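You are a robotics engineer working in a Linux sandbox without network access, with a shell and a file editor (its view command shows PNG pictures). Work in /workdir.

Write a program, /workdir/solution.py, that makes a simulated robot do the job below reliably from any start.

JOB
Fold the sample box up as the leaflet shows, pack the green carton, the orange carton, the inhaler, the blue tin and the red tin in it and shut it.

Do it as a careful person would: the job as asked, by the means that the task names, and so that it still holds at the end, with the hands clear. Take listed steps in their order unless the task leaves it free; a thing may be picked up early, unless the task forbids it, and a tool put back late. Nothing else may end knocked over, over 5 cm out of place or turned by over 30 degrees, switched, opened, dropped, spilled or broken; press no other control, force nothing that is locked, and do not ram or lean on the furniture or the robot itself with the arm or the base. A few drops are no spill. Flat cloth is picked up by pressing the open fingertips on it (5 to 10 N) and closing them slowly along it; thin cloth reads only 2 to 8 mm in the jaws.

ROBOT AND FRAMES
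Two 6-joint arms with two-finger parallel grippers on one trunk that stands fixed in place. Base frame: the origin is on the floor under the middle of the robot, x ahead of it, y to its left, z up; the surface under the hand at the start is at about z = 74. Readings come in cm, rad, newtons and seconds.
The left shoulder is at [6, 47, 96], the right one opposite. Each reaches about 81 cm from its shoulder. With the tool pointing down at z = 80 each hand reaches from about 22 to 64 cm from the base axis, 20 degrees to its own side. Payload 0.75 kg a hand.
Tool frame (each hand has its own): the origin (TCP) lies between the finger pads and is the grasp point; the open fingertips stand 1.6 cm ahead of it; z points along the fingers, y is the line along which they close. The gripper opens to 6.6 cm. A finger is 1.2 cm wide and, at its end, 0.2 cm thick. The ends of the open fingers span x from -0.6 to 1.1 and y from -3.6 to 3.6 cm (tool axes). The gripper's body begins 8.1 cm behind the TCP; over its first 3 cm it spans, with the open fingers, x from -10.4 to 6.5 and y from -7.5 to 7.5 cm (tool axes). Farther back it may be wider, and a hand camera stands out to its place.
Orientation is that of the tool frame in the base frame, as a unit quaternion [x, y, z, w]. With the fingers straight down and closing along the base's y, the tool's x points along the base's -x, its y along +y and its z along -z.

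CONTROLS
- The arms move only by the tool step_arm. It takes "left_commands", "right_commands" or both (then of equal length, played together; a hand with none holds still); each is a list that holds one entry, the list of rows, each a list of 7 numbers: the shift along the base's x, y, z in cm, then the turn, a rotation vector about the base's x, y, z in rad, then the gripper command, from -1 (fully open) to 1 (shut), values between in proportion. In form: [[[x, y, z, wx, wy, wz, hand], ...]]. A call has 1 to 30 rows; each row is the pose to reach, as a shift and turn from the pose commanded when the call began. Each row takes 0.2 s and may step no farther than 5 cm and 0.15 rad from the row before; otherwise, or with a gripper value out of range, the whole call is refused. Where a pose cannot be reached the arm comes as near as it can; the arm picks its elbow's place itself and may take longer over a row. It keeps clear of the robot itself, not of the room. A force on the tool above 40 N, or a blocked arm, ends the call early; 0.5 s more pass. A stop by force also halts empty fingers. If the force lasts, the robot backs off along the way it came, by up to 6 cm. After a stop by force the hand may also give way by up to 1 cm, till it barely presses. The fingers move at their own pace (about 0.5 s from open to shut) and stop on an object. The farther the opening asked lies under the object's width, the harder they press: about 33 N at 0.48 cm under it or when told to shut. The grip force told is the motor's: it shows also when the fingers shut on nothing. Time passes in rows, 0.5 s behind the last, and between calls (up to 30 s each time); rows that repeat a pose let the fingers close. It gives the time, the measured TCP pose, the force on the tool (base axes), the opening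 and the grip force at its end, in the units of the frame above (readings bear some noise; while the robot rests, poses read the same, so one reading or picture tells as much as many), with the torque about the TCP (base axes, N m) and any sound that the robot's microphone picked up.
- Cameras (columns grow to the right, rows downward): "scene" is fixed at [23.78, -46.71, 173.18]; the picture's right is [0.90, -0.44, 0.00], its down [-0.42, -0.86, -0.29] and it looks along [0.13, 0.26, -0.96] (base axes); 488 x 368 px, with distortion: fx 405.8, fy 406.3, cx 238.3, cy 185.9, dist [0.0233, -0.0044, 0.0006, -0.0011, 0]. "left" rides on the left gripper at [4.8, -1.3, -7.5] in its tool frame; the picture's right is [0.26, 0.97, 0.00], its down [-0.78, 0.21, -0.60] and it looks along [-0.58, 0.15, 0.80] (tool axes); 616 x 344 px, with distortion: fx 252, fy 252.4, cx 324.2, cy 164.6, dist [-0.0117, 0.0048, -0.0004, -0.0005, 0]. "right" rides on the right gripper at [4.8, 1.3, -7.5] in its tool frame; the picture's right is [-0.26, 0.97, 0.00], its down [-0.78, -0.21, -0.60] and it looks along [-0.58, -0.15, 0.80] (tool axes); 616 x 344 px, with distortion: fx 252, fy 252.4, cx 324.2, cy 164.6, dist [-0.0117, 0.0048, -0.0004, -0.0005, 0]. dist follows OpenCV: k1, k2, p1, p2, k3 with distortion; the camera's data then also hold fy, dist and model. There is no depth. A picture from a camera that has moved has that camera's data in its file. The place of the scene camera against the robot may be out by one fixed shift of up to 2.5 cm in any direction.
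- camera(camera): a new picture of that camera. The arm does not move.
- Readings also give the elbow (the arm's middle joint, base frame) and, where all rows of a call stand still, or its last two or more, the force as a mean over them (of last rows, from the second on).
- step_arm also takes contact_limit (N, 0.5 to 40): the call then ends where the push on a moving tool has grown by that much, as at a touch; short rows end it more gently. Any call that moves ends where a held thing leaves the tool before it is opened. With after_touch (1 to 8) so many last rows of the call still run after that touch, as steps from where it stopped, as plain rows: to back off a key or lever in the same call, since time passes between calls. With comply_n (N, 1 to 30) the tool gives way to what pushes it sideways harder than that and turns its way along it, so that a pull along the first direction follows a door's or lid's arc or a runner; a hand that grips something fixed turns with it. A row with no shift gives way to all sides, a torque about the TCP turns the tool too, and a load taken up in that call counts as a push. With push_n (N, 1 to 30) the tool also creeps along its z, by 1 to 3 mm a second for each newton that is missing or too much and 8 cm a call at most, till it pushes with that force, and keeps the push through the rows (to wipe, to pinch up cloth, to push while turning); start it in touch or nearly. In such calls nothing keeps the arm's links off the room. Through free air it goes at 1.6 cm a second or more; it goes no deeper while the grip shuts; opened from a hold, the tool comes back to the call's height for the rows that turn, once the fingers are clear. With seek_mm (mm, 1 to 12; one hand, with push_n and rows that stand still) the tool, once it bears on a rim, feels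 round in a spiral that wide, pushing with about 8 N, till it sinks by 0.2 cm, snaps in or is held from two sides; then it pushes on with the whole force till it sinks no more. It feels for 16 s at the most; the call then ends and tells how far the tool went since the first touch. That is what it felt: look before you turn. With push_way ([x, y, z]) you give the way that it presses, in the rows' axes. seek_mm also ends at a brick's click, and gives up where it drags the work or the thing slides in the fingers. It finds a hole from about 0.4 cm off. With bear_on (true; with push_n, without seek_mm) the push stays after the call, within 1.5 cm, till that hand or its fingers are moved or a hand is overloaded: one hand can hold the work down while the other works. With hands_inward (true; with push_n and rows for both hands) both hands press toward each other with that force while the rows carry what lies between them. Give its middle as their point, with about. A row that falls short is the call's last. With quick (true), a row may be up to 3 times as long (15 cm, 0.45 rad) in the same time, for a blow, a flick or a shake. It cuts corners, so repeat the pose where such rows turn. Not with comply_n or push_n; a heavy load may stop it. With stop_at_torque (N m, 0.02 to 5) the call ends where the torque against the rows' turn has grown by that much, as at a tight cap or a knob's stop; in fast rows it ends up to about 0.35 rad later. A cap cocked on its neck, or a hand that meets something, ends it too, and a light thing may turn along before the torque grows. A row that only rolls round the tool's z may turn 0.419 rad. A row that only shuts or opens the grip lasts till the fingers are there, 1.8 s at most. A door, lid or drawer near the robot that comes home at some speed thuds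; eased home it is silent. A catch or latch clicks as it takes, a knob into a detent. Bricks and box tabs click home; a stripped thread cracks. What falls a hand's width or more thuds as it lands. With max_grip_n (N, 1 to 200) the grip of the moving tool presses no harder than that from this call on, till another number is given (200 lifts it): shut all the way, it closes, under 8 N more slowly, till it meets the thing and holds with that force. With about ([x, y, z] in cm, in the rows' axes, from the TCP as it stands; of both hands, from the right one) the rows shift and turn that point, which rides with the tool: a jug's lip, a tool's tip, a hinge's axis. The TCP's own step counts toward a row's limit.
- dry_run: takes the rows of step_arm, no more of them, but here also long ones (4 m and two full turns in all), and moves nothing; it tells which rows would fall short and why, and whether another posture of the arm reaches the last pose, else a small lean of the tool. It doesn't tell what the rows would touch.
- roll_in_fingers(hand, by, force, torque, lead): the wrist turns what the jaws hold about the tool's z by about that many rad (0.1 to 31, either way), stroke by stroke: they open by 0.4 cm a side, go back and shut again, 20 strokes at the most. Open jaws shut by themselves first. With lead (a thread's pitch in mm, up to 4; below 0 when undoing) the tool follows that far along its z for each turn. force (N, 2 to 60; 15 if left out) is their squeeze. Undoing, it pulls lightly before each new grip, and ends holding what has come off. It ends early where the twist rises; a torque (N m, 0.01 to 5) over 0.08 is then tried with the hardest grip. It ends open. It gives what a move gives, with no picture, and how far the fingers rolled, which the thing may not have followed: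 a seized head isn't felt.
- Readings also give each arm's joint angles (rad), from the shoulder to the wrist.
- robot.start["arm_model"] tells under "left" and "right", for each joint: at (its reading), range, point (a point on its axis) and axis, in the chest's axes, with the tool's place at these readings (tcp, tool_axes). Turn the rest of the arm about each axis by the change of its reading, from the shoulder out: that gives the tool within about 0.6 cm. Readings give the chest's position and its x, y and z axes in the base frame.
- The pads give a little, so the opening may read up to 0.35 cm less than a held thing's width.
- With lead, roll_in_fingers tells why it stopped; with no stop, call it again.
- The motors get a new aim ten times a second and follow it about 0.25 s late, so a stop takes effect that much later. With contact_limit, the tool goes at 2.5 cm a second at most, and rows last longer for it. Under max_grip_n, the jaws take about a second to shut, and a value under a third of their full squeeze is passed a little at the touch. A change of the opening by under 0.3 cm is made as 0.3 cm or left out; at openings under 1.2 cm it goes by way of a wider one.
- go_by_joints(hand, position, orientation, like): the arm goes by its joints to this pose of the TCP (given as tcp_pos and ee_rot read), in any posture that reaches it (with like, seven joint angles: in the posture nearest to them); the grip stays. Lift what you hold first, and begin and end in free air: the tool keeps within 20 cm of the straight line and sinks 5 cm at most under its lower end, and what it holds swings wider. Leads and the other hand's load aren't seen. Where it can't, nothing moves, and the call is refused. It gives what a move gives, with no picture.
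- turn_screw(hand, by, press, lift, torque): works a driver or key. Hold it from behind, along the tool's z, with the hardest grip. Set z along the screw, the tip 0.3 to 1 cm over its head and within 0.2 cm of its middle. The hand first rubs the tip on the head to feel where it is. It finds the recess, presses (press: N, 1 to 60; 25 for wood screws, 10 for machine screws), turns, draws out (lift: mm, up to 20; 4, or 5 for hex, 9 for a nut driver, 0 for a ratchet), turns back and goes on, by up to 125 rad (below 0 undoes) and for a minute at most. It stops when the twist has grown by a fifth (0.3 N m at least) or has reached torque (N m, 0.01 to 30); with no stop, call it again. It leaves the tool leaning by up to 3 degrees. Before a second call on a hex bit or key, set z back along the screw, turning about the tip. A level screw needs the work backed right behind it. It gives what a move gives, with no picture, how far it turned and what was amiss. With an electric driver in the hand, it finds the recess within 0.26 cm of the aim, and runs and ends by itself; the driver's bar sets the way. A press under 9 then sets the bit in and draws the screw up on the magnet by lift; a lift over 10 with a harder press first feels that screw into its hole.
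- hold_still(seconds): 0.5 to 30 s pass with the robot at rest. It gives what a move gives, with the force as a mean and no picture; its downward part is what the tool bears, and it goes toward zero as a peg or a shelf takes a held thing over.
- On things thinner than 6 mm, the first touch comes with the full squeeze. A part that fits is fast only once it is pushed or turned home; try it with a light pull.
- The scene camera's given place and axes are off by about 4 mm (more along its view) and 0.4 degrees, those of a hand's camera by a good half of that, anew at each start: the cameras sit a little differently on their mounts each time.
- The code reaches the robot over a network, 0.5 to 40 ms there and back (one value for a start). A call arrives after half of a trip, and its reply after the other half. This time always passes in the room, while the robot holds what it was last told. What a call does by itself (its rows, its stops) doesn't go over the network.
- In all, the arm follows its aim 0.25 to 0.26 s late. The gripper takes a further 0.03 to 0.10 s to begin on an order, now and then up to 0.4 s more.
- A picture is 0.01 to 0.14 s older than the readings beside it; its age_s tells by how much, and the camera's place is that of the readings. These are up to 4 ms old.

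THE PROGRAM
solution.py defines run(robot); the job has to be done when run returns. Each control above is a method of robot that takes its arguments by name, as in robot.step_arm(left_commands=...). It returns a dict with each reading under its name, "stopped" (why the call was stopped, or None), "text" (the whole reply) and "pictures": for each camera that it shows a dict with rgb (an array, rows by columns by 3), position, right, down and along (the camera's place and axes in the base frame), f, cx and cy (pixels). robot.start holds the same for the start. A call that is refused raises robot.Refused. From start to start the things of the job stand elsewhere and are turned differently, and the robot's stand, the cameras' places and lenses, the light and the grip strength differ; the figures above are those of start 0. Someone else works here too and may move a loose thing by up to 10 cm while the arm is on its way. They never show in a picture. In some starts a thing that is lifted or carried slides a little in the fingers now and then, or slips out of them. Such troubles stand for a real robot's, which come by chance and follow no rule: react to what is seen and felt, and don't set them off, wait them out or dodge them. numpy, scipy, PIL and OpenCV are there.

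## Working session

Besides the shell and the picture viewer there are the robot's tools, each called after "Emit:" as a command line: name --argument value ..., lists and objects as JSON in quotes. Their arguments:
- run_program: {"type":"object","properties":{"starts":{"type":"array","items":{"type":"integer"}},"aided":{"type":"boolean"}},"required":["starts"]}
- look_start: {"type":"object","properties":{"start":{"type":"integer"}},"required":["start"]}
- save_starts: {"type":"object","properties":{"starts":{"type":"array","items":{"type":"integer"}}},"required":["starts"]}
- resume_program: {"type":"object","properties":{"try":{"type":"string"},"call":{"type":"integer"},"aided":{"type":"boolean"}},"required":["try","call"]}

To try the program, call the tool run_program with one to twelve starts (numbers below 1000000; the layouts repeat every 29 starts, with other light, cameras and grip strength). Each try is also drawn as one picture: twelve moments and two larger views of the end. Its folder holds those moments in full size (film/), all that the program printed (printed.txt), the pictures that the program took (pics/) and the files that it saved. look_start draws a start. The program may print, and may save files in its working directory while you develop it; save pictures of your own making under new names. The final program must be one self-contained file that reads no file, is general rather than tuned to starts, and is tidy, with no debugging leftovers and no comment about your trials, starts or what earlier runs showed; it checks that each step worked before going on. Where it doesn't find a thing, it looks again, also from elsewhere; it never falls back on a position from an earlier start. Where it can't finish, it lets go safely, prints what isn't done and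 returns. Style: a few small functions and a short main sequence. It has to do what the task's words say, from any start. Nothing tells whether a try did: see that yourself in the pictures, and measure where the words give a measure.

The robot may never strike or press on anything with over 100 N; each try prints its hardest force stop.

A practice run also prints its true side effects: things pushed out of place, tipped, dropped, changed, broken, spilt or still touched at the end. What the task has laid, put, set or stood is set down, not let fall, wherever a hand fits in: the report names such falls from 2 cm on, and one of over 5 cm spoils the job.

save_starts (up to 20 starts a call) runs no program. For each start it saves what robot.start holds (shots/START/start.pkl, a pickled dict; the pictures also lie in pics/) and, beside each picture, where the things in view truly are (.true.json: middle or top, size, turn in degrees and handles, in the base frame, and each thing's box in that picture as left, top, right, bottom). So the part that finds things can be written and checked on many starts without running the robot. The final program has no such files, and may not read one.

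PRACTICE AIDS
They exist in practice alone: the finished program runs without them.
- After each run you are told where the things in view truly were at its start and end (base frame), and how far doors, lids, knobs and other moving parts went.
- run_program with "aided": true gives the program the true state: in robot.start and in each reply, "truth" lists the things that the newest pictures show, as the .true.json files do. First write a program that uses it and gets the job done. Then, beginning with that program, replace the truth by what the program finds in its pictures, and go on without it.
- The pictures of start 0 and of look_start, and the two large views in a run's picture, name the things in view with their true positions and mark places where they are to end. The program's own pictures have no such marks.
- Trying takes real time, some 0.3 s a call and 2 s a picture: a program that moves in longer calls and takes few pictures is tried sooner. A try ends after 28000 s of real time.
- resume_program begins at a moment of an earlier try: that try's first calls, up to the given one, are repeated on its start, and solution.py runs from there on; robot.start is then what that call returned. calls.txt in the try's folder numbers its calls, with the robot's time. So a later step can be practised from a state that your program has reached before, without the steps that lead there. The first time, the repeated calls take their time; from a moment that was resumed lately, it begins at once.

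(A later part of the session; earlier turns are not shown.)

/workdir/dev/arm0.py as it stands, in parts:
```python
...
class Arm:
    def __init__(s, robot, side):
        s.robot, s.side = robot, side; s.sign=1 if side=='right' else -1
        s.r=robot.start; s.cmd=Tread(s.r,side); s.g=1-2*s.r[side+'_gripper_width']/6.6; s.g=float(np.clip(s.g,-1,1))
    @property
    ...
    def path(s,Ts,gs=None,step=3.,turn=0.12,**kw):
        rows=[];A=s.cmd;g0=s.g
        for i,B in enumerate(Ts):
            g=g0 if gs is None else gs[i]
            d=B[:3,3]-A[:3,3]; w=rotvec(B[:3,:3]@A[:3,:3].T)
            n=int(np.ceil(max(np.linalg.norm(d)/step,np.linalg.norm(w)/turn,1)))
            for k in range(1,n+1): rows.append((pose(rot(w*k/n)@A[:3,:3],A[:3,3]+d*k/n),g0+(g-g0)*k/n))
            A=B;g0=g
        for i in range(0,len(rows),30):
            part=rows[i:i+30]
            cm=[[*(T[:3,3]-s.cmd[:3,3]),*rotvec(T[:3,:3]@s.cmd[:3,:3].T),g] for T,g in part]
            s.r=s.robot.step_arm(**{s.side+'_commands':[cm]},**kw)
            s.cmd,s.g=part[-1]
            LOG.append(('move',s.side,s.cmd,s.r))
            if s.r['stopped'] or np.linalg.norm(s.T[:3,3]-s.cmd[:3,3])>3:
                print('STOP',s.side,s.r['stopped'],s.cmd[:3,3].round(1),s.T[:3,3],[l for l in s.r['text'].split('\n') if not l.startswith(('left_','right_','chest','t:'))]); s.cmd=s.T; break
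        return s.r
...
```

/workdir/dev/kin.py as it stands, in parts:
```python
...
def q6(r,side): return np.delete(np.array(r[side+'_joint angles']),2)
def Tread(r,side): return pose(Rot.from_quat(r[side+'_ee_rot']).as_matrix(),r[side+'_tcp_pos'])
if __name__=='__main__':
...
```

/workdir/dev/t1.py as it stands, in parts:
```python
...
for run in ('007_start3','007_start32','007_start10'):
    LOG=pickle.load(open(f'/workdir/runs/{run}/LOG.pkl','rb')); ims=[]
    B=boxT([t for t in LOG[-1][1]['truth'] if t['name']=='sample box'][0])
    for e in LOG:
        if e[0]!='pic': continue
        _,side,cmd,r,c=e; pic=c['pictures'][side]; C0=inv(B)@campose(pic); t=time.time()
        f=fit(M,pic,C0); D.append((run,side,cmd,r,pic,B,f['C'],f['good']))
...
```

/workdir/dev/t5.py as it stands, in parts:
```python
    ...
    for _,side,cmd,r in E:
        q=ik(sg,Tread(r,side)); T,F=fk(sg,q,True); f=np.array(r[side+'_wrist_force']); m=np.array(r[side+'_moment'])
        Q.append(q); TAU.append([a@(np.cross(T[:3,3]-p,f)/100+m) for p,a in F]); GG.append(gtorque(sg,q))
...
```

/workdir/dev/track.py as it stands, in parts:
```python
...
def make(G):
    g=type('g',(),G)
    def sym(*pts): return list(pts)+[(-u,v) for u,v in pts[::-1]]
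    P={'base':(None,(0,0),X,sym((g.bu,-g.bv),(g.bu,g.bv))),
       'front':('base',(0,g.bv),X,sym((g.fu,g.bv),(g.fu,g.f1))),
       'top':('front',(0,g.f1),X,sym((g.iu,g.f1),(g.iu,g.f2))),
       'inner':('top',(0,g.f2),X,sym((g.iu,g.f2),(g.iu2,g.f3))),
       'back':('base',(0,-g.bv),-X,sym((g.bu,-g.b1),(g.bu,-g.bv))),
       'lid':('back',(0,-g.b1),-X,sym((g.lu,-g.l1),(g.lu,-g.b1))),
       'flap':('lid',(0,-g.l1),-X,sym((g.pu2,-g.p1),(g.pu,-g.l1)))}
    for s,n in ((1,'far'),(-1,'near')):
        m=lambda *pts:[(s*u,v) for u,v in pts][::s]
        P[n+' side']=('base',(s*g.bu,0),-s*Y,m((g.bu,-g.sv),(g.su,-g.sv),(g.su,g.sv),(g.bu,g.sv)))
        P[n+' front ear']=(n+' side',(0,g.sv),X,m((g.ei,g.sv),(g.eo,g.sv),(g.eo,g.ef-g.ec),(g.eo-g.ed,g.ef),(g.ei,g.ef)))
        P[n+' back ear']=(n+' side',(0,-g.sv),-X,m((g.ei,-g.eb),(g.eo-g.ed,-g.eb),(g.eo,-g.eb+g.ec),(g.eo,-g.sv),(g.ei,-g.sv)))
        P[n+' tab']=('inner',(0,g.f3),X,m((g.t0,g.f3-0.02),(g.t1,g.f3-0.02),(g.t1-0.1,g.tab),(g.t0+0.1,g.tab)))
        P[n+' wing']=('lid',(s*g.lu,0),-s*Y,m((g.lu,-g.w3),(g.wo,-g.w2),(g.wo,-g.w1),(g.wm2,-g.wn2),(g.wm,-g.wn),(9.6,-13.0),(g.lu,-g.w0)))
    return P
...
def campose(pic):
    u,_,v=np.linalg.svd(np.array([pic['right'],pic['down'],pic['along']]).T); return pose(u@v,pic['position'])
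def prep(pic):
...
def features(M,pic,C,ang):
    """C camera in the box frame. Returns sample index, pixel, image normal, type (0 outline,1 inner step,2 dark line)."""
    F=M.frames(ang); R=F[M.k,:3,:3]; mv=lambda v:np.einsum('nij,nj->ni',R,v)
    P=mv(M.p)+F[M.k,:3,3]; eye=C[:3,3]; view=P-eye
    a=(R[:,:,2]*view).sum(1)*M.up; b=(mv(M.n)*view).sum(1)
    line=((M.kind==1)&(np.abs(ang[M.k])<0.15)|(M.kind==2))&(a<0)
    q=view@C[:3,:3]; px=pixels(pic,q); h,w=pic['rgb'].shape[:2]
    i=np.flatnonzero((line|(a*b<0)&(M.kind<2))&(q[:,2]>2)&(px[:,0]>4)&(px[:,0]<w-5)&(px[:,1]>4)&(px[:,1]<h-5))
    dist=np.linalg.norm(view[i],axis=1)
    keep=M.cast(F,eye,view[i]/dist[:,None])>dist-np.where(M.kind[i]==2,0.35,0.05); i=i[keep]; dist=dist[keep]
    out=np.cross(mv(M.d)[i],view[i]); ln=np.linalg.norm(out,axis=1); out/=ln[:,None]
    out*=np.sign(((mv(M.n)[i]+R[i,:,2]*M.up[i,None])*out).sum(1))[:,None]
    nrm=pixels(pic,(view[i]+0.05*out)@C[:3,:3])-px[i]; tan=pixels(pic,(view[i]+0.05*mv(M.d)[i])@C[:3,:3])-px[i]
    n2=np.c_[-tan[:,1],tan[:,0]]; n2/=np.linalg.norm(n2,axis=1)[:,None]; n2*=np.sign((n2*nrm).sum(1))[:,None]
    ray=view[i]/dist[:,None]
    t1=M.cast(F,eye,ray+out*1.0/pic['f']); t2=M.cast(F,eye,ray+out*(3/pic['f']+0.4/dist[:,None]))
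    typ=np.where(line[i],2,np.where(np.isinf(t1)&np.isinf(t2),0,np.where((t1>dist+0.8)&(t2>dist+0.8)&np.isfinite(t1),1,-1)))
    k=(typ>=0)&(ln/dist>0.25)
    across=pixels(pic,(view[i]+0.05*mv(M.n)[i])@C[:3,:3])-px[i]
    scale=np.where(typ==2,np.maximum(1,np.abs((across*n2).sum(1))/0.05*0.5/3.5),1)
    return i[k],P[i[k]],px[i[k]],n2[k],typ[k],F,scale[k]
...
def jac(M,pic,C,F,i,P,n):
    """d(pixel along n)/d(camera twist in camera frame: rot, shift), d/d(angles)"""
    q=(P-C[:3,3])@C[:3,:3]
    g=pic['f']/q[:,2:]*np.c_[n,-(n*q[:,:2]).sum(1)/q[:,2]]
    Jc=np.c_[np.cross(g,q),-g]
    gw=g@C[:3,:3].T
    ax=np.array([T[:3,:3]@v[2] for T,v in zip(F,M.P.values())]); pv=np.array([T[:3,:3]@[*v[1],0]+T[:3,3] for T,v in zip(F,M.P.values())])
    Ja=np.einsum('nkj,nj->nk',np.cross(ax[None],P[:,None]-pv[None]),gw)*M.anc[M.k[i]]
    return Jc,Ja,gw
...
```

```bash
cd /workdir/dev; cat > core.py <<'E'
import cv2
import numpy as np
from numpy.linalg import inv, norm
from scipy.spatial.transform import Rotation

X, Y, Z = np.eye(3)
DEG = np.pi / 180
TABLE = 74.0


# ---------------------------------------------------------------- geometry

def rot(v):
    return cv2.Rodrigues(np.asarray(v, float))[0]


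def rotvec(R):
    return Rotation.from_matrix(R).as_rotvec()


def pose(R=np.eye(3), p=(0, 0, 0)):
    T = np.eye(4)
    T[:3, :3], T[:3, 3] = R, p
    return T


def twist(d):
    return pose(rot(d[:3]), d[3:])


def at(T, p):
    return np.asarray(p, float) @ T[:3, :3].T + T[:3, 3]


def turn(axis, angle, point):
    """The motion that turns about a line."""
    R, point = rot(np.asarray(axis) * angle), np.asarray(point, float)
    return pose(R, point - R @ point)


def shift(*p):
    return pose(p=p)


def unit(v):
    return np.asarray(v, float) / norm(v)


# ---------------------------------------------------------------- arm kinematics (sign: right 1, left -1)

LIMITS = np.array([[-3.05, 3.05], [-1.81, 1.22], [0.035, 3.1], [-3.05, 3.05], [-1.83, 2.19], [-3.05, 3.05]])
LINKS = ((0, 0, 0), (6, 0, 30), (0, 0, 30), (0, 0, 0), (0, 0, 0), (0, 0, 19.97))
MOUNT = {'right': twist([-0.448, -0.582, 1.759, 4.8, 1.3, -7.5]), 'left': twist([-0.544, -0.418, 1.264, 4.8, -1.3, -7.5])}
SIGN = {'right': 1, 'left': -1}


def chain(sign, q):
    """The frames behind each joint; the last is the tool's."""
    T, frames = shift(6, -47 * sign, 96), []
    for axis, angle, link in zip((Z * sign, Y, Y, Z * sign, Y, Z * sign), q, LINKS):
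        R = rot(axis * angle)
        T = T @ pose(R, R @ link)
        frames.append(T)
    return frames


def fk(sign, q):
    return chain(sign, q)[-1]


def ik(sign, T):
    """Joint angles, elbow up. Beyond its reach the arm is taken as stretched."""
    w = T[:3, 3] - LINKS[5][2] * T[:3, 2] - (6, -47 * sign, 96)
    upper, bend = np.hypot(6, 30), np.arctan2(6, 30)
    elbow = np.arccos(np.clip((w @ w - upper ** 2 - 900) / (60 * upper), -1, 1))
    lift = np.arctan2(np.hypot(w[0], w[1]), w[2]) - np.arctan2(30 * np.sin(elbow), upper + 30 * np.cos(elbow))
    waist = np.arctan2(w[1], w[0])
    M = (rot(Z * waist) @ rot(Y * (lift + elbow))).T @ T[:3, :3]
    roll, pitch, spin = np.arctan2(M[1, 2], M[0, 2]), np.arccos(np.clip(M[2, 2], -1, 1)), np.arctan2(M[2, 1], -M[2, 0])
    return np.array([waist * sign, lift - bend, elbow + bend, roll * sign, pitch, spin * sign])


# ---------------------------------------------------------------- the box: u across, v toward the front wall, z up

CARD = 0.3


def _panels():
    """name: (parent, point on the crease, crease axis, outline of the flat blank)"""
    def both(*pts):
        return list(pts) + [(-u, v) for u, v in pts[::-1]]
    P = {'base': (None, (0, 0), X, both((9.15, -7.16), (9.15, 7.16))),
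         'front': ('base', (0, 7.16), X, both((9.3, 7.16), (9.3, 12.06))),
         'top': ('front', (0, 12.06), X, both((8.86, 12.06), (8.86, 12.74))),
         'inner': ('top', (0, 12.74), X, both((8.86, 12.74), (8.57, 17.43))),
         'back': ('base', (0, -7.16), -X, both((9.15, -12.04), (9.15, -7.16))),
         'lid': ('back', (0, -12.04), -X, both((8.68, -25.36), (8.68, -12.04))),
         'flap': ('lid', (0, -25.36), -X, both((7.0, -29.35), (8.17, -25.36)))}
    for s, n in ((1, 'far '), (-1, 'near ')):
        def one(*pts):
            return [(s * u, v) for u, v in pts][::s]
        P[n + 'side'] = ('base', (s * 9.15, 0), -s * Y, one((9.15, -6.83), (14.02, -6.83), (14.02, 6.83), (9.15, 6.83)))
        P[n + 'front ear'] = (n + 'side', (0, 6.83), X,
                              one((9.45, 6.83), (13.83, 6.83), (13.83, 10.8), (12.83, 12.79), (9.45, 12.79)))
        P[n + 'back ear'] = (n + 'side', (0, -6.83), -X,
                             one((9.45, -12.49), (12.83, -12.49), (13.83, -10.5), (13.83, -6.83), (9.45, -6.83)))
        P[n + 'wing'] = ('lid', (s * 8.68, 0), -s * Y, one((8.68, -24.65), (12.74, -23.07), (12.74, -17.2), (11.69, -15.15),
                                                          (10.42, -13.51), (9.6, -13.0), (8.68, -12.75)))
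        P[n + 'tab'] = ('inner', (0, 17.43), X, one((3.35, 17.41), (6.75, 17.41), (6.65, 17.73), (3.45, 17.73)))
    return P


PANELS = _panels()
NAMES = list(PANELS)
OUTLINE, STEP, LINE = range(3)


def panel_frames(angles):
    """For each panel, the motion from the flat blank (its mid-plane at z = 0) into the box frame."""
    F = []
    for (parent, point, axis, _), angle in zip(PANELS.values(), angles):
        F.append(F[NAMES.index(parent)] @ turn(axis, angle, (*point, 0)) if parent else shift(0, 0, CARD / 2))
    return np.array(F)


class Edges:
    """Points along the card's edges, creases and slots, and the faces that hide them."""

    def __init__(self):
        self.faces, rows = [], []
        self.moved_by = np.zeros((len(NAMES), len(NAMES)))
        for k, (name, (parent, point, axis, outline)) in enumerate(PANELS.items()):
            if parent:
                self.moved_by[k] = self.moved_by[NAMES.index(parent)]
                self.moved_by[k, k] = 1
            A = np.c_[np.array(outline), np.zeros(len(outline))]
            D = np.roll(A, -1, 0) - A
            N = np.cross(D / norm(D, axis=1)[:, None], Z)
            self.faces.append((np.r_[N, [Z, -Z]], np.r_[(N * A).sum(1), CARD / 2, CARD / 2]))
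            for a, d, n in zip(A, D, N):
                crease = parent not in (None, 'front', 'top', 'inner') and abs(n @ axis) + abs((a - (*point, 0)) @ n) < 0.01
                count = max(1, int(norm(d) / 0.6))
                rows += [[k, *(a + d * (i + 0.5) / count + Z * up * CARD / 2), *unit(d), *n, up, crease and up > 0]
                         for i in range(count) for up in (1, -1)]
        rows += [[0, s * u, 6.45, 0.05, *X, *Y, 1, 2] for s in (1, -1) for u in np.linspace(3.8, 6.3, 5)]
        rows = np.array(rows)
        self.panel, self.point, self.along, self.out = rows[:, 0].astype(int), rows[:, 1:4], rows[:, 4:7], rows[:, 7:10]
        self.up, self.crease, self.slot = rows[:, 10], rows[:, 11] == 1, rows[:, 11] == 2

    def cast(self, F, eye, rays):
        depth = np.full(len(rays), np.inf)
        for T, (N, offset) in zip(F, self.faces):
            N = N @ T[:3, :3].T
            slope = rays @ N.T + 1e-12
            t = (offset - N @ (eye - T[:3, 3])) / slope
            enter, leave = np.where(slope < 0, t, 0).max(1), np.where(slope > 0, t, np.inf).min(1)
            depth = np.where(enter < leave, np.minimum(depth, enter), depth)
        return depth

    def visible(self, pic, C, angles):
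        """The edges that a camera at C (box frame) sees: pixels, normals, kinds, widths and Jacobians."""
        F = panel_frames(angles)
        R = F[self.panel, :3, :3]
        P, along, out = (np.einsum('nij,nj->ni', R, v) for v in (self.point, self.along, self.out))
        P += F[self.panel, :3, 3]
        eye, face = C[:3, 3], R[:, :, 2] * self.up[:, None]
        view = P - eye
        a, b, dist = (face * view).sum(1), (out * view).sum(1), norm(view, axis=1)
        line = (self.crease & (np.abs(angles[self.panel]) < 0.15) | self.slot) & (a < 0)
        q = view @ C[:3, :3]
        px = pixels(pic, q)
        i = np.flatnonzero((line | (a * b < 0) & ~self.slot) & (q[:, 2] > 2) & inside(pic, px, 4))
        i = i[self.cast(F, eye, view[i] / dist[i, None]) > dist[i] - np.where(self.slot[i], 0.35, 0.05)]
        side = np.cross(along[i], view[i])
        slant = norm(side, axis=1)
        side *= (np.sign(((out + face)[i] * side).sum(1)) / slant)[:, None]
        tangent, across, outward = (pixels(pic, q[i] + 0.05 * v @ C[:3, :3]) - px[i] for v in (along[i], out[i], side))
        n = tangent[:, ::-1] * (-1, 1)
        n *= (np.sign((n * outward).sum(1)) / norm(n, axis=1))[:, None]
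        behind = np.array([self.cast(F, eye, view[i] / dist[i, None] + side * off)
                           for off in (1 / pic['f'], 3 / pic['f'] + 0.4 / dist[i, None])])
        step = (behind > dist[i] + 0.8).all(0) & np.isfinite(behind[0])
        kind = np.select([line[i], np.isinf(behind).all(0), step], [LINE, OUTLINE, STEP], -1)
        width = np.where(kind == LINE, np.maximum(1, np.abs((across * n).sum(1)) * 2.9), 1)
        keep = (kind >= 0) & (slant > 0.25 * dist[i])
        i, n = i[keep], n[keep]
        g = pic['f'] / q[i, 2:] * np.c_[n, -(n * q[i, :2]).sum(1) / q[i, 2]]
        axes = np.array([T[:3, :3] @ p[2] for T, p in zip(F, PANELS.values())])
        points = np.array([at(T, (*p[1], 0)) for T, p in zip(F, PANELS.values())])
        by_angle = np.einsum('nkj,nj->nk', np.cross(axes, P[i, None] - points), g @ C[:3, :3].T) * self.moved_by[self.panel[i]]
        return px[i], n, kind[keep], width[keep], np.c_[np.cross(g, q[i]), -g], by_angle, self.panel[i]


EDGES = Edges()


# ---------------------------------------------------------------- pictures

def pixels(pic, q):
    x, y = q[..., 0] / q[..., 2], q[..., 1] / q[..., 2]
    k1, k2, p1, p2 = pic.get('dist', np.zeros(4))[:4]
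    r = np.minimum(x * x + y * y, 4)
    d = 1 + k1 * r + k2 * r * r
    return np.stack([pic['f'] * (x * d + 2 * p1 * x * y + p2 * (r + 2 * x * x)) + pic['cx'],
                     pic.get('fy', pic['f']) * (y * d + p1 * (r + 2 * y * y) + 2 * p2 * x * y) + pic['cy']], -1)


def inside(pic, px, margin):
    return ((px > margin) & (px < np.array(pic['rgb'].shape[1::-1]) - 1 - margin)).all(-1)


def given_pose(pic):
    u, _, v = np.linalg.svd(np.array([pic['right'], pic['down'], pic['along']]).T)
    return pose(u @ v, pic['position'])


def channels(pic):
    """Brownness, brightness and a mask of the robot's dark parts."""
    im = cv2.GaussianBlur(pic['rgb'].astype(np.float32), (0, 0), 0.8) + 6
    brown, top = np.log(im[..., 0] / im[..., 2]), im.max(2)
    dark = ((top < 85) & (brown < 0.3) | (top < 40)).astype(np.uint8)
    dark = cv2.dilate(cv2.morphologyEx(dark, cv2.MORPH_OPEN, np.ones((5, 5))), np.ones((7, 7)))
    return np.dstack([brown, np.log(im.mean(2)), dark]).astype(np.float32)


def match(img, px, n, kind, width, reach):
    """Search along each normal. Gives the offset, whether an edge was found, and whether the place is in view."""
    s = np.arange(-reach - 4, reach + 4.01, 0.5)
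    profile = 0
    for o in (-1.5, 0, 1.5):
        m = (px[:, None] + (n[:, None] * s[:, None] + n[:, None, ::-1] * (-o, o)) * width[:, None, None]).astype(np.float32)
        profile = profile + cv2.remap(img, m[..., 0], m[..., 1], cv2.INTER_LINEAR, borderValue=(0, 0, 9)) / 3

    def tap(channel, *offsets):
        return np.array([profile[:, 8 + k:len(s) - 8 + k, channel] for k in offsets])
    flanks = tap(1, -7, 7)
    e = np.choose(kind[:, None], [(tap(0, -3, -2) - tap(0, 2, 3)).mean(0) / 0.1, np.abs(tap(1, -2) - tap(1, 2))[0] / 0.06,
                                  ((flanks.min(0) + flanks.mean(0)) / 2 - tap(1, 0)[0]) / 0.035])
    hidden, s = tap(2, -3, 0, 3).sum(0) > 0.01, s[8:-8]
    peak = (e >= np.roll(e, 1, 1)) & (e > np.roll(e, -1, 1)) & (e > 1) & ~hidden
    score = peak * np.minimum(e, 3) * np.exp(-0.85 * (s / reach) ** 2)
    j, r = score[:, 1:-1].argmax(1) + 1, np.arange(len(px))
    a, b, c = e[r, j - 1], e[r, j], e[r, j + 1]
    seen = ~hidden[:, len(s) // 2]
    return (s[j] + 0.25 * np.clip((a - c) / np.minimum(a - 2 * b + c, -1e-6), -1, 1)) * width, (score[r, j] > 0) & seen, seen


# ---------------------------------------------------------------- what is known: calibration, box pose, crease angles

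class Belief:
    """A Kalman filter over joint offsets, camera mounts, the box's pose and its crease angles."""
    JOINTS = {'right': slice(0, 6), 'left': slice(12, 18)}
    CAMERA = {'right': slice(6, 12), 'left': slice(18, 24), 'scene': slice(24, 30)}
    BOX, ANGLES = slice(30, 36), slice(36, 36 + len(NAMES))

    def __init__(self):
        arm = np.r_[np.array([1, 0.6, 0.6, 2, 1.5, 2.5]) * DEG, [0.3 * DEG] * 3, [0.3] * 3]
        sd = np.r_[arm, arm, [0.5 * DEG] * 3, [1.5] * 3, np.full(6 + len(NAMES), 1e-4)]
        self.x, self.P = np.zeros(len(sd)), np.diag(sd ** 2)

    def reset(self, index, value, sd):
        self.P[index, :] = self.P[:, index] = 0
        self.x[index], self.P[index, index] = value, sd ** 2

    def place(self, x, y, yaw, sd, sd_yaw):
        for k, (value, s) in enumerate(((0, 1e-4), (0, 1e-4), (yaw, sd_yaw), (x, sd), (y, sd), (TABLE, 1e-3))):
            self.reset(self.BOX.start + k, value, s)

    def nudged(self, sd, sd_yaw):
        """The box may have slid on the table."""
        k = self.BOX.start + np.arange(2, 5)
        self.P[k, k] += np.array([sd_yaw * DEG, sd, sd]) ** 2

    def expect(self, name, degrees, sd):
        self.reset(self.ANGLES.start + NAMES.index(name), degrees * DEG, sd * DEG)

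    def angle(self, name):
        return self.x[self.ANGLES][NAMES.index(name)] / DEG

    def doubt(self, name):
        return np.sqrt(np.diag(self.P)[self.ANGLES][NAMES.index(name)]) / DEG

    def box(self, x=None):
        b = (self.x if x is None else x)[self.BOX]
        return pose(rot(Z * b[2]) @ rot((b[0], b[1], 0)), b[3:])

    def panel(self, name):
        return panel_frames(self.x[self.ANGLES])[NAMES.index(name)]

    def camera(self, name, pic, x=None):
        """Where the camera that took this picture truly was."""
        x = self.x if x is None else x
        C = given_pose(pic)
        if name in SIGN:
            read = C @ inv(MOUNT[name])
            q = ik(SIGN[name], read)
            C = fk(SIGN[name], q + x[self.JOINTS[name]]) @ inv(fk(SIGN[name], q)) @ C
        return C @ twist(x[self.CAMERA[name]])

    def fit(self, name, pic, reaches):
        """Fit the box to a picture. Gives the new state, its covariance, and how well the edges were met."""
        img, size = channels(pic), len(self.x)
        play = np.repeat([0.08 * DEG, 0.04] if name in SIGN else [0.01 * DEG, 0.01], 3)
        W = np.diag(np.r_[np.zeros(size), play ** -2.])
        W[:size, :size] = inv(self.P)
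        x0 = np.r_[self.x, np.zeros(6)]

        def view(x):
            return inv(self.box(x)) @ self.camera(name, pic, x) @ twist(x[size:])
        x, back = x0.copy(), inv(view(x0))
        A = np.zeros((6, len(x)))
        for k in np.r_[self.JOINTS.get(name, []), self.CAMERA[name], self.BOX, size:size + 6].astype(int):
            D = back @ view(x0 + 1e-5 * (np.arange(len(x)) == k))
            A[:, k] = np.array([D[2, 1], D[0, 2], D[1, 0], *D[:3, 3]]) / 1e-5
        for reach in reaches:
            px, n, kind, width, by_camera, by_angle, panel = EDGES.visible(pic, view(x), x[self.ANGLES])
            if len(px) < 5:
                return None
            offset, found, seen = match(img, px, n, kind, width, reach)
            J = by_camera @ A
            J[:, self.ANGLES] = by_angle
            dx = np.zeros(len(x))
            for k in range(5):
                sd = max(0.7, reach / (2 + k)) * np.sqrt(width)
                w = (found & ((kind == OUTLINE) | (reach <= 10))) / (1 + ((offset - J @ dx) / sd) ** 2) ** 2 / (4 * sd ** 2)
                H = J.T @ (J * w[:, None]) + W
                dx = np.linalg.solve(H, J.T @ (w * offset) - W @ (x - x0))
            x += dx
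        met = found & (np.abs(offset - J @ dx) < 1.5 * np.sqrt(width))
        return dict(x=x[:size], P=inv(H)[:size, :size], px=px, kind=kind, met=met, seen=seen, panel=panel)

    def update(self, name, pic, reaches=(14, 10, 7, 4, 3, 3)):
        f = self.fit(name, pic, reaches)
        if f:
            self.x, self.P = f['x'], (f['P'] + f['P'].T) / 2
        return f


# ---------------------------------------------------------------- moving

OPEN = 6.6
FRICTION = np.array([0.5, 0.65, 0.6, 0.5, 0.55, 0.4]) * DEG


class Arm:
    """Moves the true tool along poses, leading each joint by what its friction holds back."""

    def __init__(self, robot, belief, side):
        self.robot, self.belief, self.side, self.sign = robot, belief, side, SIGN[side]
        self.reading, self.width = robot.start, robot.start[side + '_gripper_width']
        self.anchor()

    def anchor(self):
        """Go on from where the arm is read to be."""
        self.aim = self.read()
        self.goal, self.drag, self.bias = self.pose(), np.zeros(6), np.zeros(6)

    def read(self):
        return pose(Rotation.from_quat(self.reading[self.side + '_ee_rot']).as_matrix(), self.reading[self.side + '_tcp_pos'])

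    def offsets(self):
        return self.belief.x[Belief.JOINTS[self.side]]

    def pose(self):
        return fk(self.sign, ik(self.sign, self.read()) + self.offsets())

    def opening(self):
        return self.reading[self.side + '_gripper_width']

    def move(self, *stops, speed=12, free=False, rest=0, **options):
        """Go through the stops: poses, openings, or (pose, opening). Gives False if the robot stopped short."""
        rows, A, w0, drag = [], self.goal, self.width, self.drag
        q0 = ik(self.sign, A)
        for stop in stops:
            B, w1 = stop if isinstance(stop, tuple) else (A, stop) if np.isscalar(stop) else (stop, w0)
            d, r = B[:3, 3] - A[:3, 3], rotvec(B[:3, :3] @ A[:3, :3].T)
            count = int(np.ceil(max(norm(d) / (0.2 * speed), norm(r) / min(0.11, 0.02 * speed), 1)))
            for f in np.arange(1, count + 1) / count:
                T = pose(rot(r * f) @ A[:3, :3], A[:3, 3] + d * f)
                q = ik(self.sign, T)
                drag, q0 = np.clip(drag + (q - q0) / (0.25 * DEG), -1, 1), q
                rows.append((fk(self.sign, q - self.offsets() + FRICTION * drag + self.bias), w0 + (w1 - w0) * f, T, drag))
            A, w0 = B, w1
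        rows += rows[-1:] * rest
        for i in range(0, len(rows), 30):
            part = rows[i:i + 30]
            commands = [[*(T[:3, 3] - self.aim[:3, 3]), *rotvec(T[:3, :3] @ self.aim[:3, :3].T),
                         float(np.clip(1 - 2 * w / OPEN, -1, 1))] for T, w, _, _ in part]
            self.reading = self.robot.step_arm(**{self.side + '_commands': [commands]}, **options)
            self.aim, self.width, self.goal, self.drag = part[-1]
            if self.reading['stopped'] or norm(self.pose()[:3, 3] - self.goal[:3, 3]) > 4:
                self.anchor()
                return False
        if free:
            self.bias = self.bias + 0.7 * (ik(self.sign, self.goal) - ik(self.sign, self.pose()))
        return True

    def settle(self, tolerance=0.1):
        """In free air: correct till the tool is where it is meant to be."""
        for _ in range(4):
            if norm(self.pose()[:3, 3] - self.goal[:3, 3]) < tolerance:
                break
            self.drag = np.clip(self.drag + (ik(self.sign, self.goal) - ik(self.sign, self.pose())) / (0.5 * DEG), -1, 1)
            self.move(self.goal, free=True)
E
cat > devkit.py <<'E'
import pickle, os, time
from core import *
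np.set_printoptions(precision=2,suppress=True,linewidth=170)
TRUE={'front':'front wall','top':'wall top','inner':'inner wall','back':'back wall','lid':'lid','flap':'lid flap'}
for a,b in (('far','left'),('near','right')):
    TRUE.update({a+' side':b+' side',a+' front ear':b+' front ear',a+' back ear':b+' back ear',a+' wing':b+' lid wing'})
SHORT={n:''.join(w[0] for w in n.split()).upper() if ' ' in n else n for n in TRUE}
class Proxy:
    def __init__(s,robot,n=0): s._r=robot; s.n=n; s.start=robot.start; s.Refused=robot.Refused; s.last=robot.start; s.log=[]; s.pics=[]
    def __getattr__(s,name):
        f=getattr(s._r,name)
        def call(**kw):
            r=f(**kw); s.n+=1; s.last=r
            if name=='camera': s.pics.append((s.n,kw['camera'],r['pictures'][kw['camera']],r.get('truth')))
            else:
                s.log.append((s.n,name,kw,{k:v for k,v in r.items() if k!='pictures'}))
                ex=[l for l in r['text'].split('\n') if not l.startswith(('left','right','chest','t:'))]
                if r.get('stopped') or ex: print('  !',s.n,r.get('stopped'),ex)
            return r
        return call
def truth(robot):
    T={t['name'].replace('sample box ',''):t for t in robot.last.get('truth') or []}
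    b=T.get('sample box'); s=''
    if b: s='box %s %s tilt %s | '%(b['centre'],round((b['yaw']+360)%360-180),b['tilt'])
    return s+' '.join('%s=%d'%(SHORT[n],round(T[m]['now'])) for n,m in TRUE.items() if m in T and abs(T[m]['now'])>0.6)
def believed(b):
    x=b.x[b.BOX]
    return 'box [%.1f %.1f] %.1f | '%(x[3],x[4],x[2]/DEG)+' '.join('%s=%d~%d'%(SHORT[n],round(b.angle(n)),b.doubt(n)) for n in TRUE if abs(b.angle(n))>0.6)
def draw(pic,f,sc=1,label=''):
    im=cv2.resize(np.ascontiguousarray(pic['rgb'][:,:,::-1]),None,fx=sc,fy=sc,interpolation=cv2.INTER_CUBIC)
    if f:
        for p,t,ok,s in zip(f['px'],f['kind'],f['met'],f['seen']):
            if s: cv2.circle(im,tuple(((p+0.5)*sc-0.5).round().astype(int)),1,((0,255,0),(255,255,0),(0,255,255))[t] if ok else (0,0,255),-1)
    cv2.putText(im,label,(4,16),0,0.55,(255,0,255),2)
    return im
def grid(ims,n):
    ims=list(ims); h=max(i.shape[0] for i in ims); w=max(i.shape[1] for i in ims)
    ims=[cv2.copyMakeBorder(i,0,h-i.shape[0],0,w-i.shape[1],0) for i in ims]
    while len(ims)%n: ims.append(ims[0]*0)
    return np.vstack([np.hstack(ims[i:i+n]) for i in range(0,len(ims),n)])
class Dev:
    def __init__(s,robot,ck=None):
        s.robot=Proxy(robot); s.b=Belief(); s.ims=[]
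        s.R=Arm(s.robot,s.b,'right'); s.L=Arm(s.robot,s.b,'left')
        if ck:
            d=pickle.load(open('/workdir/runs/'+ck,'rb')); s.robot.n=d['n']; s.b.x,s.b.P=d['x'],d['P']
            s.R.__dict__.update(d['R']); s.L.__dict__.update(d['L'])
    def ck(s,name):
        f=lambda a:{k:v for k,v in a.__dict__.items() if k not in('robot','belief')}
        pickle.dump(dict(n=s.robot.n,x=s.b.x,P=s.b.P,R=f(s.R),L=f(s.L)),open(name+'.pkl','wb')); print('CK',name,s.robot.n)
    def look(s,name,label='',fit=True,**kw):
        pic=s.robot.camera(camera=name)['pictures'][name]
        f=s.b.update(name,pic,**kw) if fit else None
        s.ims.append(draw(pic,f,label='%d %s'%(s.robot.n,label)))
        print('look',s.robot.n,name,label,*(('met %d/%d'%(f['met'].sum(),f['seen'].sum()),believed(s.b)) if f else ()),'|| TRUE',truth(s.robot))
    def state(s,a,label=''):
        Bi=inv(s.b.box()); T=a.pose()
        print('  ',s.robot.n,label,a.side[0],'tip',at(Bi@T,(0,0,1.6)),'err',Bi[:3,:3]@(T[:3,3]-a.goal[:3,3]),'rot',Bi[:3,:3]@rotvec(T[:3,:3]@a.goal[:3,:3].T)/DEG,'w',a.opening(),'gf',a.reading[a.side+'_grip_force'],'F',Bi[:3,:3]@a.reading[a.side+'_wrist_force'],'|',truth(s.robot))
    def end(s,n=3):
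        if s.ims: cv2.imwrite('views.png',grid(s.ims,n))
        pickle.dump((s.robot.log,s.robot.pics),open('log.pkl','wb'))
DOWN=np.diag([-1.,1,-1])
def reach_ok(a,T,m=0.08):
    q=ik(a.sign,T)
    return q[2]>0.45 and np.all(q>LIMITS[:,0]+m) and np.all(q<LIMITS[:,1]-m) and abs(q[3])<1.8 and q[4]>0.3
def calibrate(d,NR=8,NL=6):
    rng=np.random.default_rng(1); R,L=d.R,d.L
    box=[t for t in d.robot.start['truth'] if t['name']=='sample box'][0]; c=np.array(box['centre'])
    d.b.place(c[0],c[1],((box['yaw']+360)%360-180)*DEG,0.3,DEG)
    L.move(pose(DOWN,(32,32,105)),free=True)
    for a,N in ((R,NR),(L,NL)):
        n=0
        for it in range(20000):
            if n>=N: break
            tilt=rng.uniform(-0.6,0.6,2) if a is R else rng.uniform(-0.9,0.9,2)
            Rm=rot([*tilt,0])@rot(Z*rng.uniform(-1.7,1.7))@DOWN
            look=Rm@np.array([-0.42,-0.15*a.sign,0.9])
            if look[2]>-0.7: continue
            cam=c+[*rng.uniform(-6,6,2),0]+(Y*5 if a is L else 0)-look*rng.uniform(22,28)
            p=cam-Rm@np.array([4.8,1.3*a.sign,-7.5]); T=pose(Rm,p); wr=p-20*Rm[:,2]
            if p[2]<82 or p[0]<26 or p[0]>42 or wr[0]>45 or wr[0]<22 or not reach_ok(a,T): continue
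            w=rotvec(Rm@a.goal[:3,:3].T)
            if n and not 0.6<norm(w)<1.4: continue
            if not all(reach_ok(a,pose(rot(w*f)@a.goal[:3,:3],a.goal[:3,3]*(1-f)+p*f)) for f in (0.25,0.5,0.75)): continue
            a.move(T,free=True); d.state(a); d.look(a.side,reaches=(22,22,14,14,8,4,3,3)); n+=1
        a.move(pose(DOWN,(32,-35*a.sign,98)),free=True)
    d.look('scene',reaches=(16,12,8,4,3,3)); print(d.b.x[:30]); d.ims=[]
E
cd ..; cat > solution.py <<'E'
import sys; sys.path.insert(0,'/workdir/dev')
from devkit import *
def run(robot):
    d=Dev(robot); calibrate(d); d.ck('cal'); R,L=d.R,d.L
    # the left camera looks at the right hand
    look=unit([0,-1,-0.15]); right=unit(np.cross(look,Z)); C=pose(np.array([right,np.cross(look,right),look]).T,(32,-4,88))
    best=None
    for spin in np.arange(0,360,10)*DEG:
        T=C@pose(rot(Z*spin))@inv(MOUNT['left'])
        if reach_ok(L,T) and (best is None or T[2,2]<best[2,2]): best=T
    print(best,ik(-1,best))
    L.move(pose(DOWN,(32,10,95)),best,free=True)
    for yaw,w in ((0,6.6),(90,6.6),(90,0),(45,0),(0,0)):
        R.move((pose(rot(Z*yaw*DEG)@DOWN,(32,-26,82)),w),free=True,rest=2); d.state(R); R.settle(); d.state(R)
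        d.look('left',fit=False); pickle.dump((d.robot.pics[-1][2],d.b.camera('left',d.robot.pics[-1][2]),R.pose(),R.opening()),open(f'finger{yaw}_{w}.pkl','wb'))
    L.move(pose(DOWN,(32,25,98)),free=True)
    B=d.b.box(); T=B@pose(DOWN,(0,0,1.6+0.3))
    R.move(shift(0,0,1)@T,free=True); R.settle(); d.state(R)
    for z in (0.5,0.25,0,-0.25,-0.5,-0.75,-1,-1.5,-1,-0.5,0,0.5,1):
        R.move(shift(0,0,z)@T,speed=4); d.state(R,str(z))
    d.end()
E
```

```text
(no output)
```

Emit:
run_program --starts '[10]' --aided true

```text
start 10: the program crashed; ended at 4 s after 4 calls; force stops 0; side effects: none; picture: runs/009_start10/film.png
truly, at the start (base frame, cm): sample box middle [36.2, -8.1, 74.1], turned -165.0 degrees; green carton middle [54.3, 15.2, 75.8], turned -129.0 degrees; sample box inside top [36.3, -8.2, 74.3], turned -165.0 degrees; orange carton middle [49.2, 19.4, 75.8], turned -129.0 degrees; inhaler middle [43.7, 23.4, 75.8], turned -129.0 degrees; blue tin middle [41.1, 30.9, 75.8], turned -129.0 degrees; red tin middle [36.4, 25.2, 75.8], turned -129.0 degrees; sample box right front ear middle [22.5, -1.6, 74.1], turned to -0.0 degrees (shut 90.0, open 0.0); sample box front wall middle [33.8, 1.3, 74.1], turned to -0.0 degrees (shut 90.0, open 0.0); sample box wall top middle [33.1, 4.0, 74.1], turned to -0.0 degrees (shut 90.0, open 0.0); sample box right side middle [25.0, -11.0, 74.1], turned to 0.0 degrees (shut 90.0, open 0.0); sample box inner wall middle [32.4, 6.6, 74.1], turned to 0.0 degrees (shut 90.0, open 0.0); sample box left front ear middle [45.0, 4.3, 74.1], turned to -0.0 degrees (shut 90.0, open 0.0); sample board middle [46.0, 22.1, 74.4], turned -129.0 degrees; sample box right back ear middle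 [27.4, -20.3, 74.1], turned to 0.0 degrees (shut 90.0, open 0.0); sample box back wall middle [38.7, -17.4, 74.1], turned to -0.0 degrees (shut 90.0, open 0.0)
truly, at the end (base frame, cm): sample box middle [36.2, -8.1, 74.1], turned -165.0 degrees; green carton middle [54.3, 15.2, 75.8], turned -129.0 degrees; sample box inside top [36.3, -8.2, 74.3], turned -165.0 degrees; orange carton middle [49.2, 19.4, 75.8], turned -129.0 degrees; inhaler middle [43.7, 23.4, 75.8], turned -129.0 degrees; blue tin middle [41.1, 30.9, 75.8], turned -129.0 degrees; red tin middle [36.4, 25.2, 75.8], turned -129.0 degrees; sample box right back ear middle [27.4, -20.3, 74.1], turned to 0.0 degrees (shut 90.0, open 0.0); sample box back wall middle [38.7, -17.4, 74.1], turned to -0.0 degrees (shut 90.0, open 0.0); sample box right lid wing middle [30.8, -29.1, 74.1], turned to 0.0 degrees (shut 90.0, open 0.0); sample box right side middle [25.0, -11.0, 74.1], turned to 0.0 degrees (shut 90.0, open 0.0); sample box lid middle [41.0, -26.2, 74.1], turned to 0.0 degrees (shut 90.0, open 0.0); sample box lid flap middle [43.2, -34.5, 74.1], turned to 0.0 degrees (shut 90.0, open 0.0); sample box left back ear middle [49.9, -14.4, 74.1], turned to 0.0 degrees (shut 90.0, open 0.0); sample box left lid wing middle [51.2, -23.8, 74.1], turned to 0.0 degrees (shut 90.0, open 0.0); sample box right front ear middle [22.5, -1.6, 74.1], turned to -0.0 degrees (shut 90.0, open 0.0)
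truly, parts that move: sample box right front ear turns from 90 (shut) to 0 (open) degrees: -0 at the start, -0 to -0 on the way, -0 at the end; sample box front wall turns from 90 (shut) to 0 (open) degrees: -0 at the start, -0 to -0 on the way, -0 at the end; sample box wall top turns from 90 (shut) to 0 (open) degrees: -0 at the start, -0 to -0 on the way, -0 at the end; sample box right side turns from 90 (shut) to 0 (open) degrees: 0 at the start, 0 to 0 on the way, 0 at the end; sample box inner wall turns from 90 (shut) to 0 (open) degrees: 0 at the start, 0 to 0 on the way, 0 at the end; sample box left front ear turns from 90 (shut) to 0 (open) degrees: -0 at the start, -0 to -0 on the way, -0 at the end; sample box right back ear turns from 90 (shut) to 0 (open) degrees: 0 at the start, 0 to 0 on the way, 0 at the end; sample box back wall turns from 90 (shut) to 0 (open) degrees: -0 at the start, -0 to -0 on the way, -0 at the end
   2  r tip [-8.53 -9.63 16.26] err [-0.32 -0.18  0.33] rot [ 0.64  0.85 -0.93] w 6.59 gf 0.1 F [1.1  0.64 2.4 ] | box [36.2, -8.1, 74.1] 15 tilt 0 | 
look 3 right  met 307/326 box [36.3 -7.9] 15.3 |  || TRUE box [36.2, -8.1, 74.1] 15 tilt 0 | 
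Traceback (most recent call last):
  File "solution.py", line 4, in run
    d=Dev(robot); calibrate(d); d.ck('cal'); R,L=d.R,d.L
                  ~~~~~~~~~^^^
  File "/workdir/dev/devkit.py", line 85, in calibrate
    a.move(T,free=True); d.state(a); d.look(a.side,reaches=(22,22,14,14,8,4,3,3)); n+=1
    ~~~~~~^^^^^^^^^^^^^
  File "/workdir/dev/core.py", line 389, in move
    self.reading = self.robot.step_arm(**{self.side + '_commands': [commands]}, **options)
                   ~~~~~~~~~~~~~~~~~~~^^^^^^^^^^^^^^^^^^^^^^^^^^^^^^^^^^^^^^^^^^^^^^^^^^^^
  File "/workdir/dev/devkit.py", line 13, in call
    r=f(**kw); s.n+=1; s.last=r
Refused: row 1 steps farther than a row can; nothing moved
```

```bash
cd /workdir; cat $(ls -d runs/* | tail -1)/printed.txt | cut -c1-190
```

```text
   2  r tip [-8.53 -9.63 16.26] err [-0.32 -0.18  0.33] rot [ 0.64  0.85 -0.93] w 6.59 gf 0.1 F [1.1  0.64 2.4 ] | box [36.2, -8.1, 74.1] 15 tilt 0 | 
look 3 right  met 307/326 box [36.3 -7.9] 15.3 |  || TRUE box [36.2, -8.1, 74.1] 15 tilt 0 | 
Traceback (most recent call last):
  File "solution.py", line 4, in run
    d=Dev(robot); calibrate(d); d.ck('cal'); R,L=d.R,d.L
                  ~~~~~~~~~^^^
  File "/workdir/dev/devkit.py", line 85, in calibrate
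    a.move(T,free=True); d.state(a); d.look(a.side,reaches=(22,22,14,14,8,4,3,3)); n+=1
    ~~~~~~^^^^^^^^^^^^^
  File "/workdir/dev/core.py", line 389, in move
    self.reading = self.robot.step_arm(**{self.side + '_commands': [commands]}, **options)
                   ~~~~~~~~~~~~~~~~~~~^^^^^^^^^^^^^^^^^^^^^^^^^^^^^^^^^^^^^^^^^^^^^^^^^^^^
  File "/workdir/dev/devkit.py", line 13, in call
    r=f(**kw); s.n+=1; s.last=r
Refused: row 1 steps farther than a row can; nothing moved
```

```bash
cd /workdir/dev; python3 - <<'E'
s=open('core.py').read()
s=s.replace("""        self.aim = self.read()
        self.goal, self.drag, self.bias = self.pose(), np.zeros(6), np.zeros(6)
""","""        self.aim = self.read()
        self.wanted, self.drag, self.bias = ik(self.sign, self.aim), np.zeros(6), np.zeros(6)

    @property
    def goal(self):
        return fk(self.sign, self.wanted + self.offsets())
""")
s=s.replace("w0 + (w1 - w0) * f, T, drag))","w0 + (w1 - w0) * f, q - self.offsets(), drag))")
s=s.replace("self.aim, self.width, self.goal, self.drag = part[-1]","self.aim, self.width, self.wanted, self.drag = part[-1]")
s=s.replace("min(0.11, 0.02 * speed)","min(0.1, 0.02 * speed)")
open('core.py','w').write(s)
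E
```

```text
(no output)
```

Emit:
run_program --starts '[10]' --aided true

```text
start 10: the program ran to its end; ended at 94 s after 72 calls; force stops 0; side effects: none; picture: runs/010_start10/film.png
truly, at the start (base frame, cm): sample box middle [36.2, -8.1, 74.1], turned -165.0 degrees; green carton middle [54.3, 15.2, 75.8], turned -129.0 degrees; sample box inside top [36.3, -8.2, 74.3], turned -165.0 degrees; orange carton middle [49.2, 19.4, 75.8], turned -129.0 degrees; inhaler middle [43.7, 23.4, 75.8], turned -129.0 degrees; blue tin middle [41.1, 30.9, 75.8], turned -129.0 degrees; red tin middle [36.4, 25.2, 75.8], turned -129.0 degrees; sample box right front ear middle [22.5, -1.6, 74.1], turned to -0.0 degrees (shut 90.0, open 0.0); sample box front wall middle [33.8, 1.3, 74.1], turned to -0.0 degrees (shut 90.0, open 0.0); sample box wall top middle [33.1, 4.0, 74.1], turned to -0.0 degrees (shut 90.0, open 0.0); sample box right side middle [25.0, -11.0, 74.1], turned to 0.0 degrees (shut 90.0, open 0.0); sample box inner wall middle [32.4, 6.6, 74.1], turned to 0.0 degrees (shut 90.0, open 0.0); sample box left front ear middle [45.0, 4.3, 74.1], turned to -0.0 degrees (shut 90.0, open 0.0); sample board middle [46.0, 22.1, 74.4], turned -129.0 degrees; sample box right back ear middle [27.4, -20.3, 74.1], turned to 0.0 degrees (shut 90.0, open 0.0); sample box back wall middle [38.7, -17.4, 74.1], turned to -0.0 degrees (shut 90.0, open 0.0)
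truly, at the end (base frame, cm): sample box middle [36.4, -7.9, 74.1], turned -165.0 degrees; green carton middle [54.3, 15.2, 75.8], turned -129.0 degrees; sample box inside top [36.4, -8.1, 74.3], turned -165.0 degrees; orange carton middle [49.2, 19.4, 75.8], turned -129.0 degrees; inhaler middle [43.7, 23.4, 75.8], turned -129.0 degrees; blue tin middle [41.1, 30.9, 75.8], turned -129.0 degrees; sample box back wall middle [38.8, -17.2, 74.1], turned to 0.0 degrees (shut 90.0, open 0.0); sample box front wall middle [33.9, 1.4, 74.2], turned to 0.0 degrees (shut 90.0, open 0.0); sample box right side middle [25.1, -10.8, 74.2], turned to 0.0 degrees (shut 90.0, open 0.0); sample box left side middle [47.6, -4.9, 74.2], turned to 0.0 degrees (shut 90.0, open 0.0); sample box wall top middle [33.2, 4.1, 74.2], turned to -0.0 degrees (shut 90.0, open 0.0); sample box right back ear middle [27.6, -20.1, 74.2], turned to 0.0 degrees (shut 90.0, open 0.0); sample box right front ear middle [22.7, -1.4, 74.2], turned to 0.0 degrees (shut 90.0, open 0.0); sample box left back ear middle [50.0, -14.2, 74.2], turned to 0.0 degrees (shut 90.0, open 0.0); sample box inner wall middle [32.5, 6.8, 74.2], turned to -0.0 degrees (shut 90.0, open 0.0); sample box left front ear middle [45.1, 4.5, 74.2], turned to 0.0 degrees (shut 90.0, open 0.0)
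truly, parts that move: sample box right front ear turns from 90 (shut) to 0 (open) degrees: -0 at the start, -0 to -0 on the way, 0 at the end; sample box front wall turns from 90 (shut) to 0 (open) degrees: -0 at the start, -0 to -0 on the way, 0 at the end; sample box wall top turns from 90 (shut) to 0 (open) degrees: -0 at the start, -0 to -0 on the way, -0 at the end; sample box right side turns from 90 (shut) to 0 (open) degrees: 0 at the start, 0 to 0 on the way, 0 at the end; sample box inner wall turns from 90 (shut) to 0 (open) degrees: 0 at the start, 0 to 0 on the way, -0 at the end; sample box left front ear turns from 90 (shut) to 0 (open) degrees: -0 at the start, -0 to -0 on the way, 0 at the end; sample box right back ear turns from 90 (shut) to 0 (open) degrees: 0 at the start, 0 to 0 on the way, 0 at the end; sample box back wall turns from 90 (shut) to 0 (open) degrees: -0 at the start, -0 to 0.1 on the way, 0 at the end
 rot [-0.13 -1.25 -0.04] w 0.0 gf 25.5 F [ 7.54  4.76 -2.1 ] | box [36.2, -8.1, 74.1] 15 tilt 0 | 
   52  r tip [ -8.94 -16.43   6.39] err [-0.03  0.03 -0.01] rot [-0.31  0.12  0.46] w 0.0 gf 26.2 F [-6.84 -2.87  0.4 ] | box [36.2, -8.1, 74.1] 15 tilt 0 | 
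look 53 left  || TRUE box [36.2, -8.1, 74.1] 15 tilt 0 | 
   59  r tip [ 0.05 -0.08  1.41] err [ 0.05 -0.09  0.11] rot [ 0.37 -0.31  0.2 ] w 0.0 gf 25.8 F [ 8.41  6.91 -4.4 ] | box [36.2, -8.1, 74.1] 15 tilt 0 | 
   60 0.5 r tip [0.26 0.04 1.11] err [0.24 0.03 0.31] rot [ 0.63 -0.83  0.18] w 0.0 gf 25.9 F [1.83 1.07 3.4 ] | box [36.2, -8.1, 74.1] 15 tilt 0 | 
   61 0.25 r tip [ 0.15 -0.03  0.67] err [ 0.13 -0.04  0.12] rot [ 0.43 -0.57  0.17] w 0.0 gf 25.8 F [-0.55 -1.72  3.  ] | box [36.2, -8.1, 74.1] 15 tilt 0 | 
   62 0 r tip [ 0.18 -0.01  0.44] err [ 0.16 -0.03  0.14] rot [ 0.53 -0.59  0.15] w 0.0 gf 25.9 F [-0.6   0.47  4.1 ] | box [36.2, -8.1, 74.1] 15 tilt 0 | 
   63 -0.25 r tip [ 0.18 -0.01  0.39] err [ 0.16 -0.03  0.34] rot [ 0.53 -0.59  0.15] w 0.0 gf 25.7 F [-1.16 -1.66  7.7 ] | box [36.2, -8.1, 74.1] 15 tilt 0 | 
   64 -0.5 r tip [ 0.19 -0.01  0.39] err [ 0.17 -0.03  0.59] rot [ 0.53 -0.59  0.15] w 0.0 gf 26.3 F [-7.53 -6.31 11.1 ] | box [36.2, -8.1, 74.1] 15 tilt 0 | 
   65 -0.75 r tip [ 0.2  -0.01  0.39] err [ 0.18 -0.02  0.84] rot [ 0.53 -0.59  0.15] w 0.0 gf 26.2 F [-9.59 -6.7  16.5 ] | box [36.2, -8.0, 74.1] 15 tilt 0 | 
   66 -1 r tip [0.32 0.09 0.4 ] err [0.3  0.07 1.1 ] rot [ 0.61 -0.84  0.15] w 0.0 gf 25.8 F [-10.6  -8.2  20.8] | box [36.3, -7.9, 74.1] 15 tilt 0 | 
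   67 -1.5 r tip [0.41 0.14 0.38] err [0.38 0.12 1.58] rot [ 0.82 -0.99  0.26] w 0.0 gf 25.7 F [-12.5   -8.33  24.3 ] | box [36.4, -7.8, 74.1] 15 tilt 0 | 
   68 -1 r tip [0.28 0.07 0.39] err [0.26 0.06 1.09] rot [ 0.52 -0.7   0.27] w 0.0 gf 25.7 F [-6.76 -4.96  2.  ] | box [36.4, -7.9, 74.1] 15 tilt 0 | 
   69 -0.5 r tip [ 0.14 -0.05  0.41] err [ 0.13 -0.06  0.61] rot [ 0.14 -0.18  0.17] w 0.0 gf 25.7 F [-2.42 -1.75 -1.1 ] | box [36.4, -7.9, 74.1] 15 tilt 0 | 
   70 0 r tip [-0.04 -0.18  0.41] err [-0.04 -0.17  0.11] rot [-0.15  0.22  0.18] w 0.0 gf 25.8 F [ 2.25  1.9  -3.7 ] | box [36.4, -7.9, 74.1] 15 tilt 0 | 
   71 0.5 r tip [-0.23 -0.33  0.44] err [-0.21 -0.32 -0.36] rot [-0.52  0.74  0.08] w 0.0 gf 25.6 F [ 2.34  1.05 -6.1 ] | box [36.4, -7.9, 74.1] 15 tilt 0 | 
   72 1 r tip [-0.29 -0.36  0.87] err [-0.26 -0.34 -0.43] rot [-0.61  0.89 -0.03] w 0.0 gf 26.1 F [-0.99  0.57 -5.2 ] | box [36.4, -7.9, 74.1] 15 tilt 0 |
```

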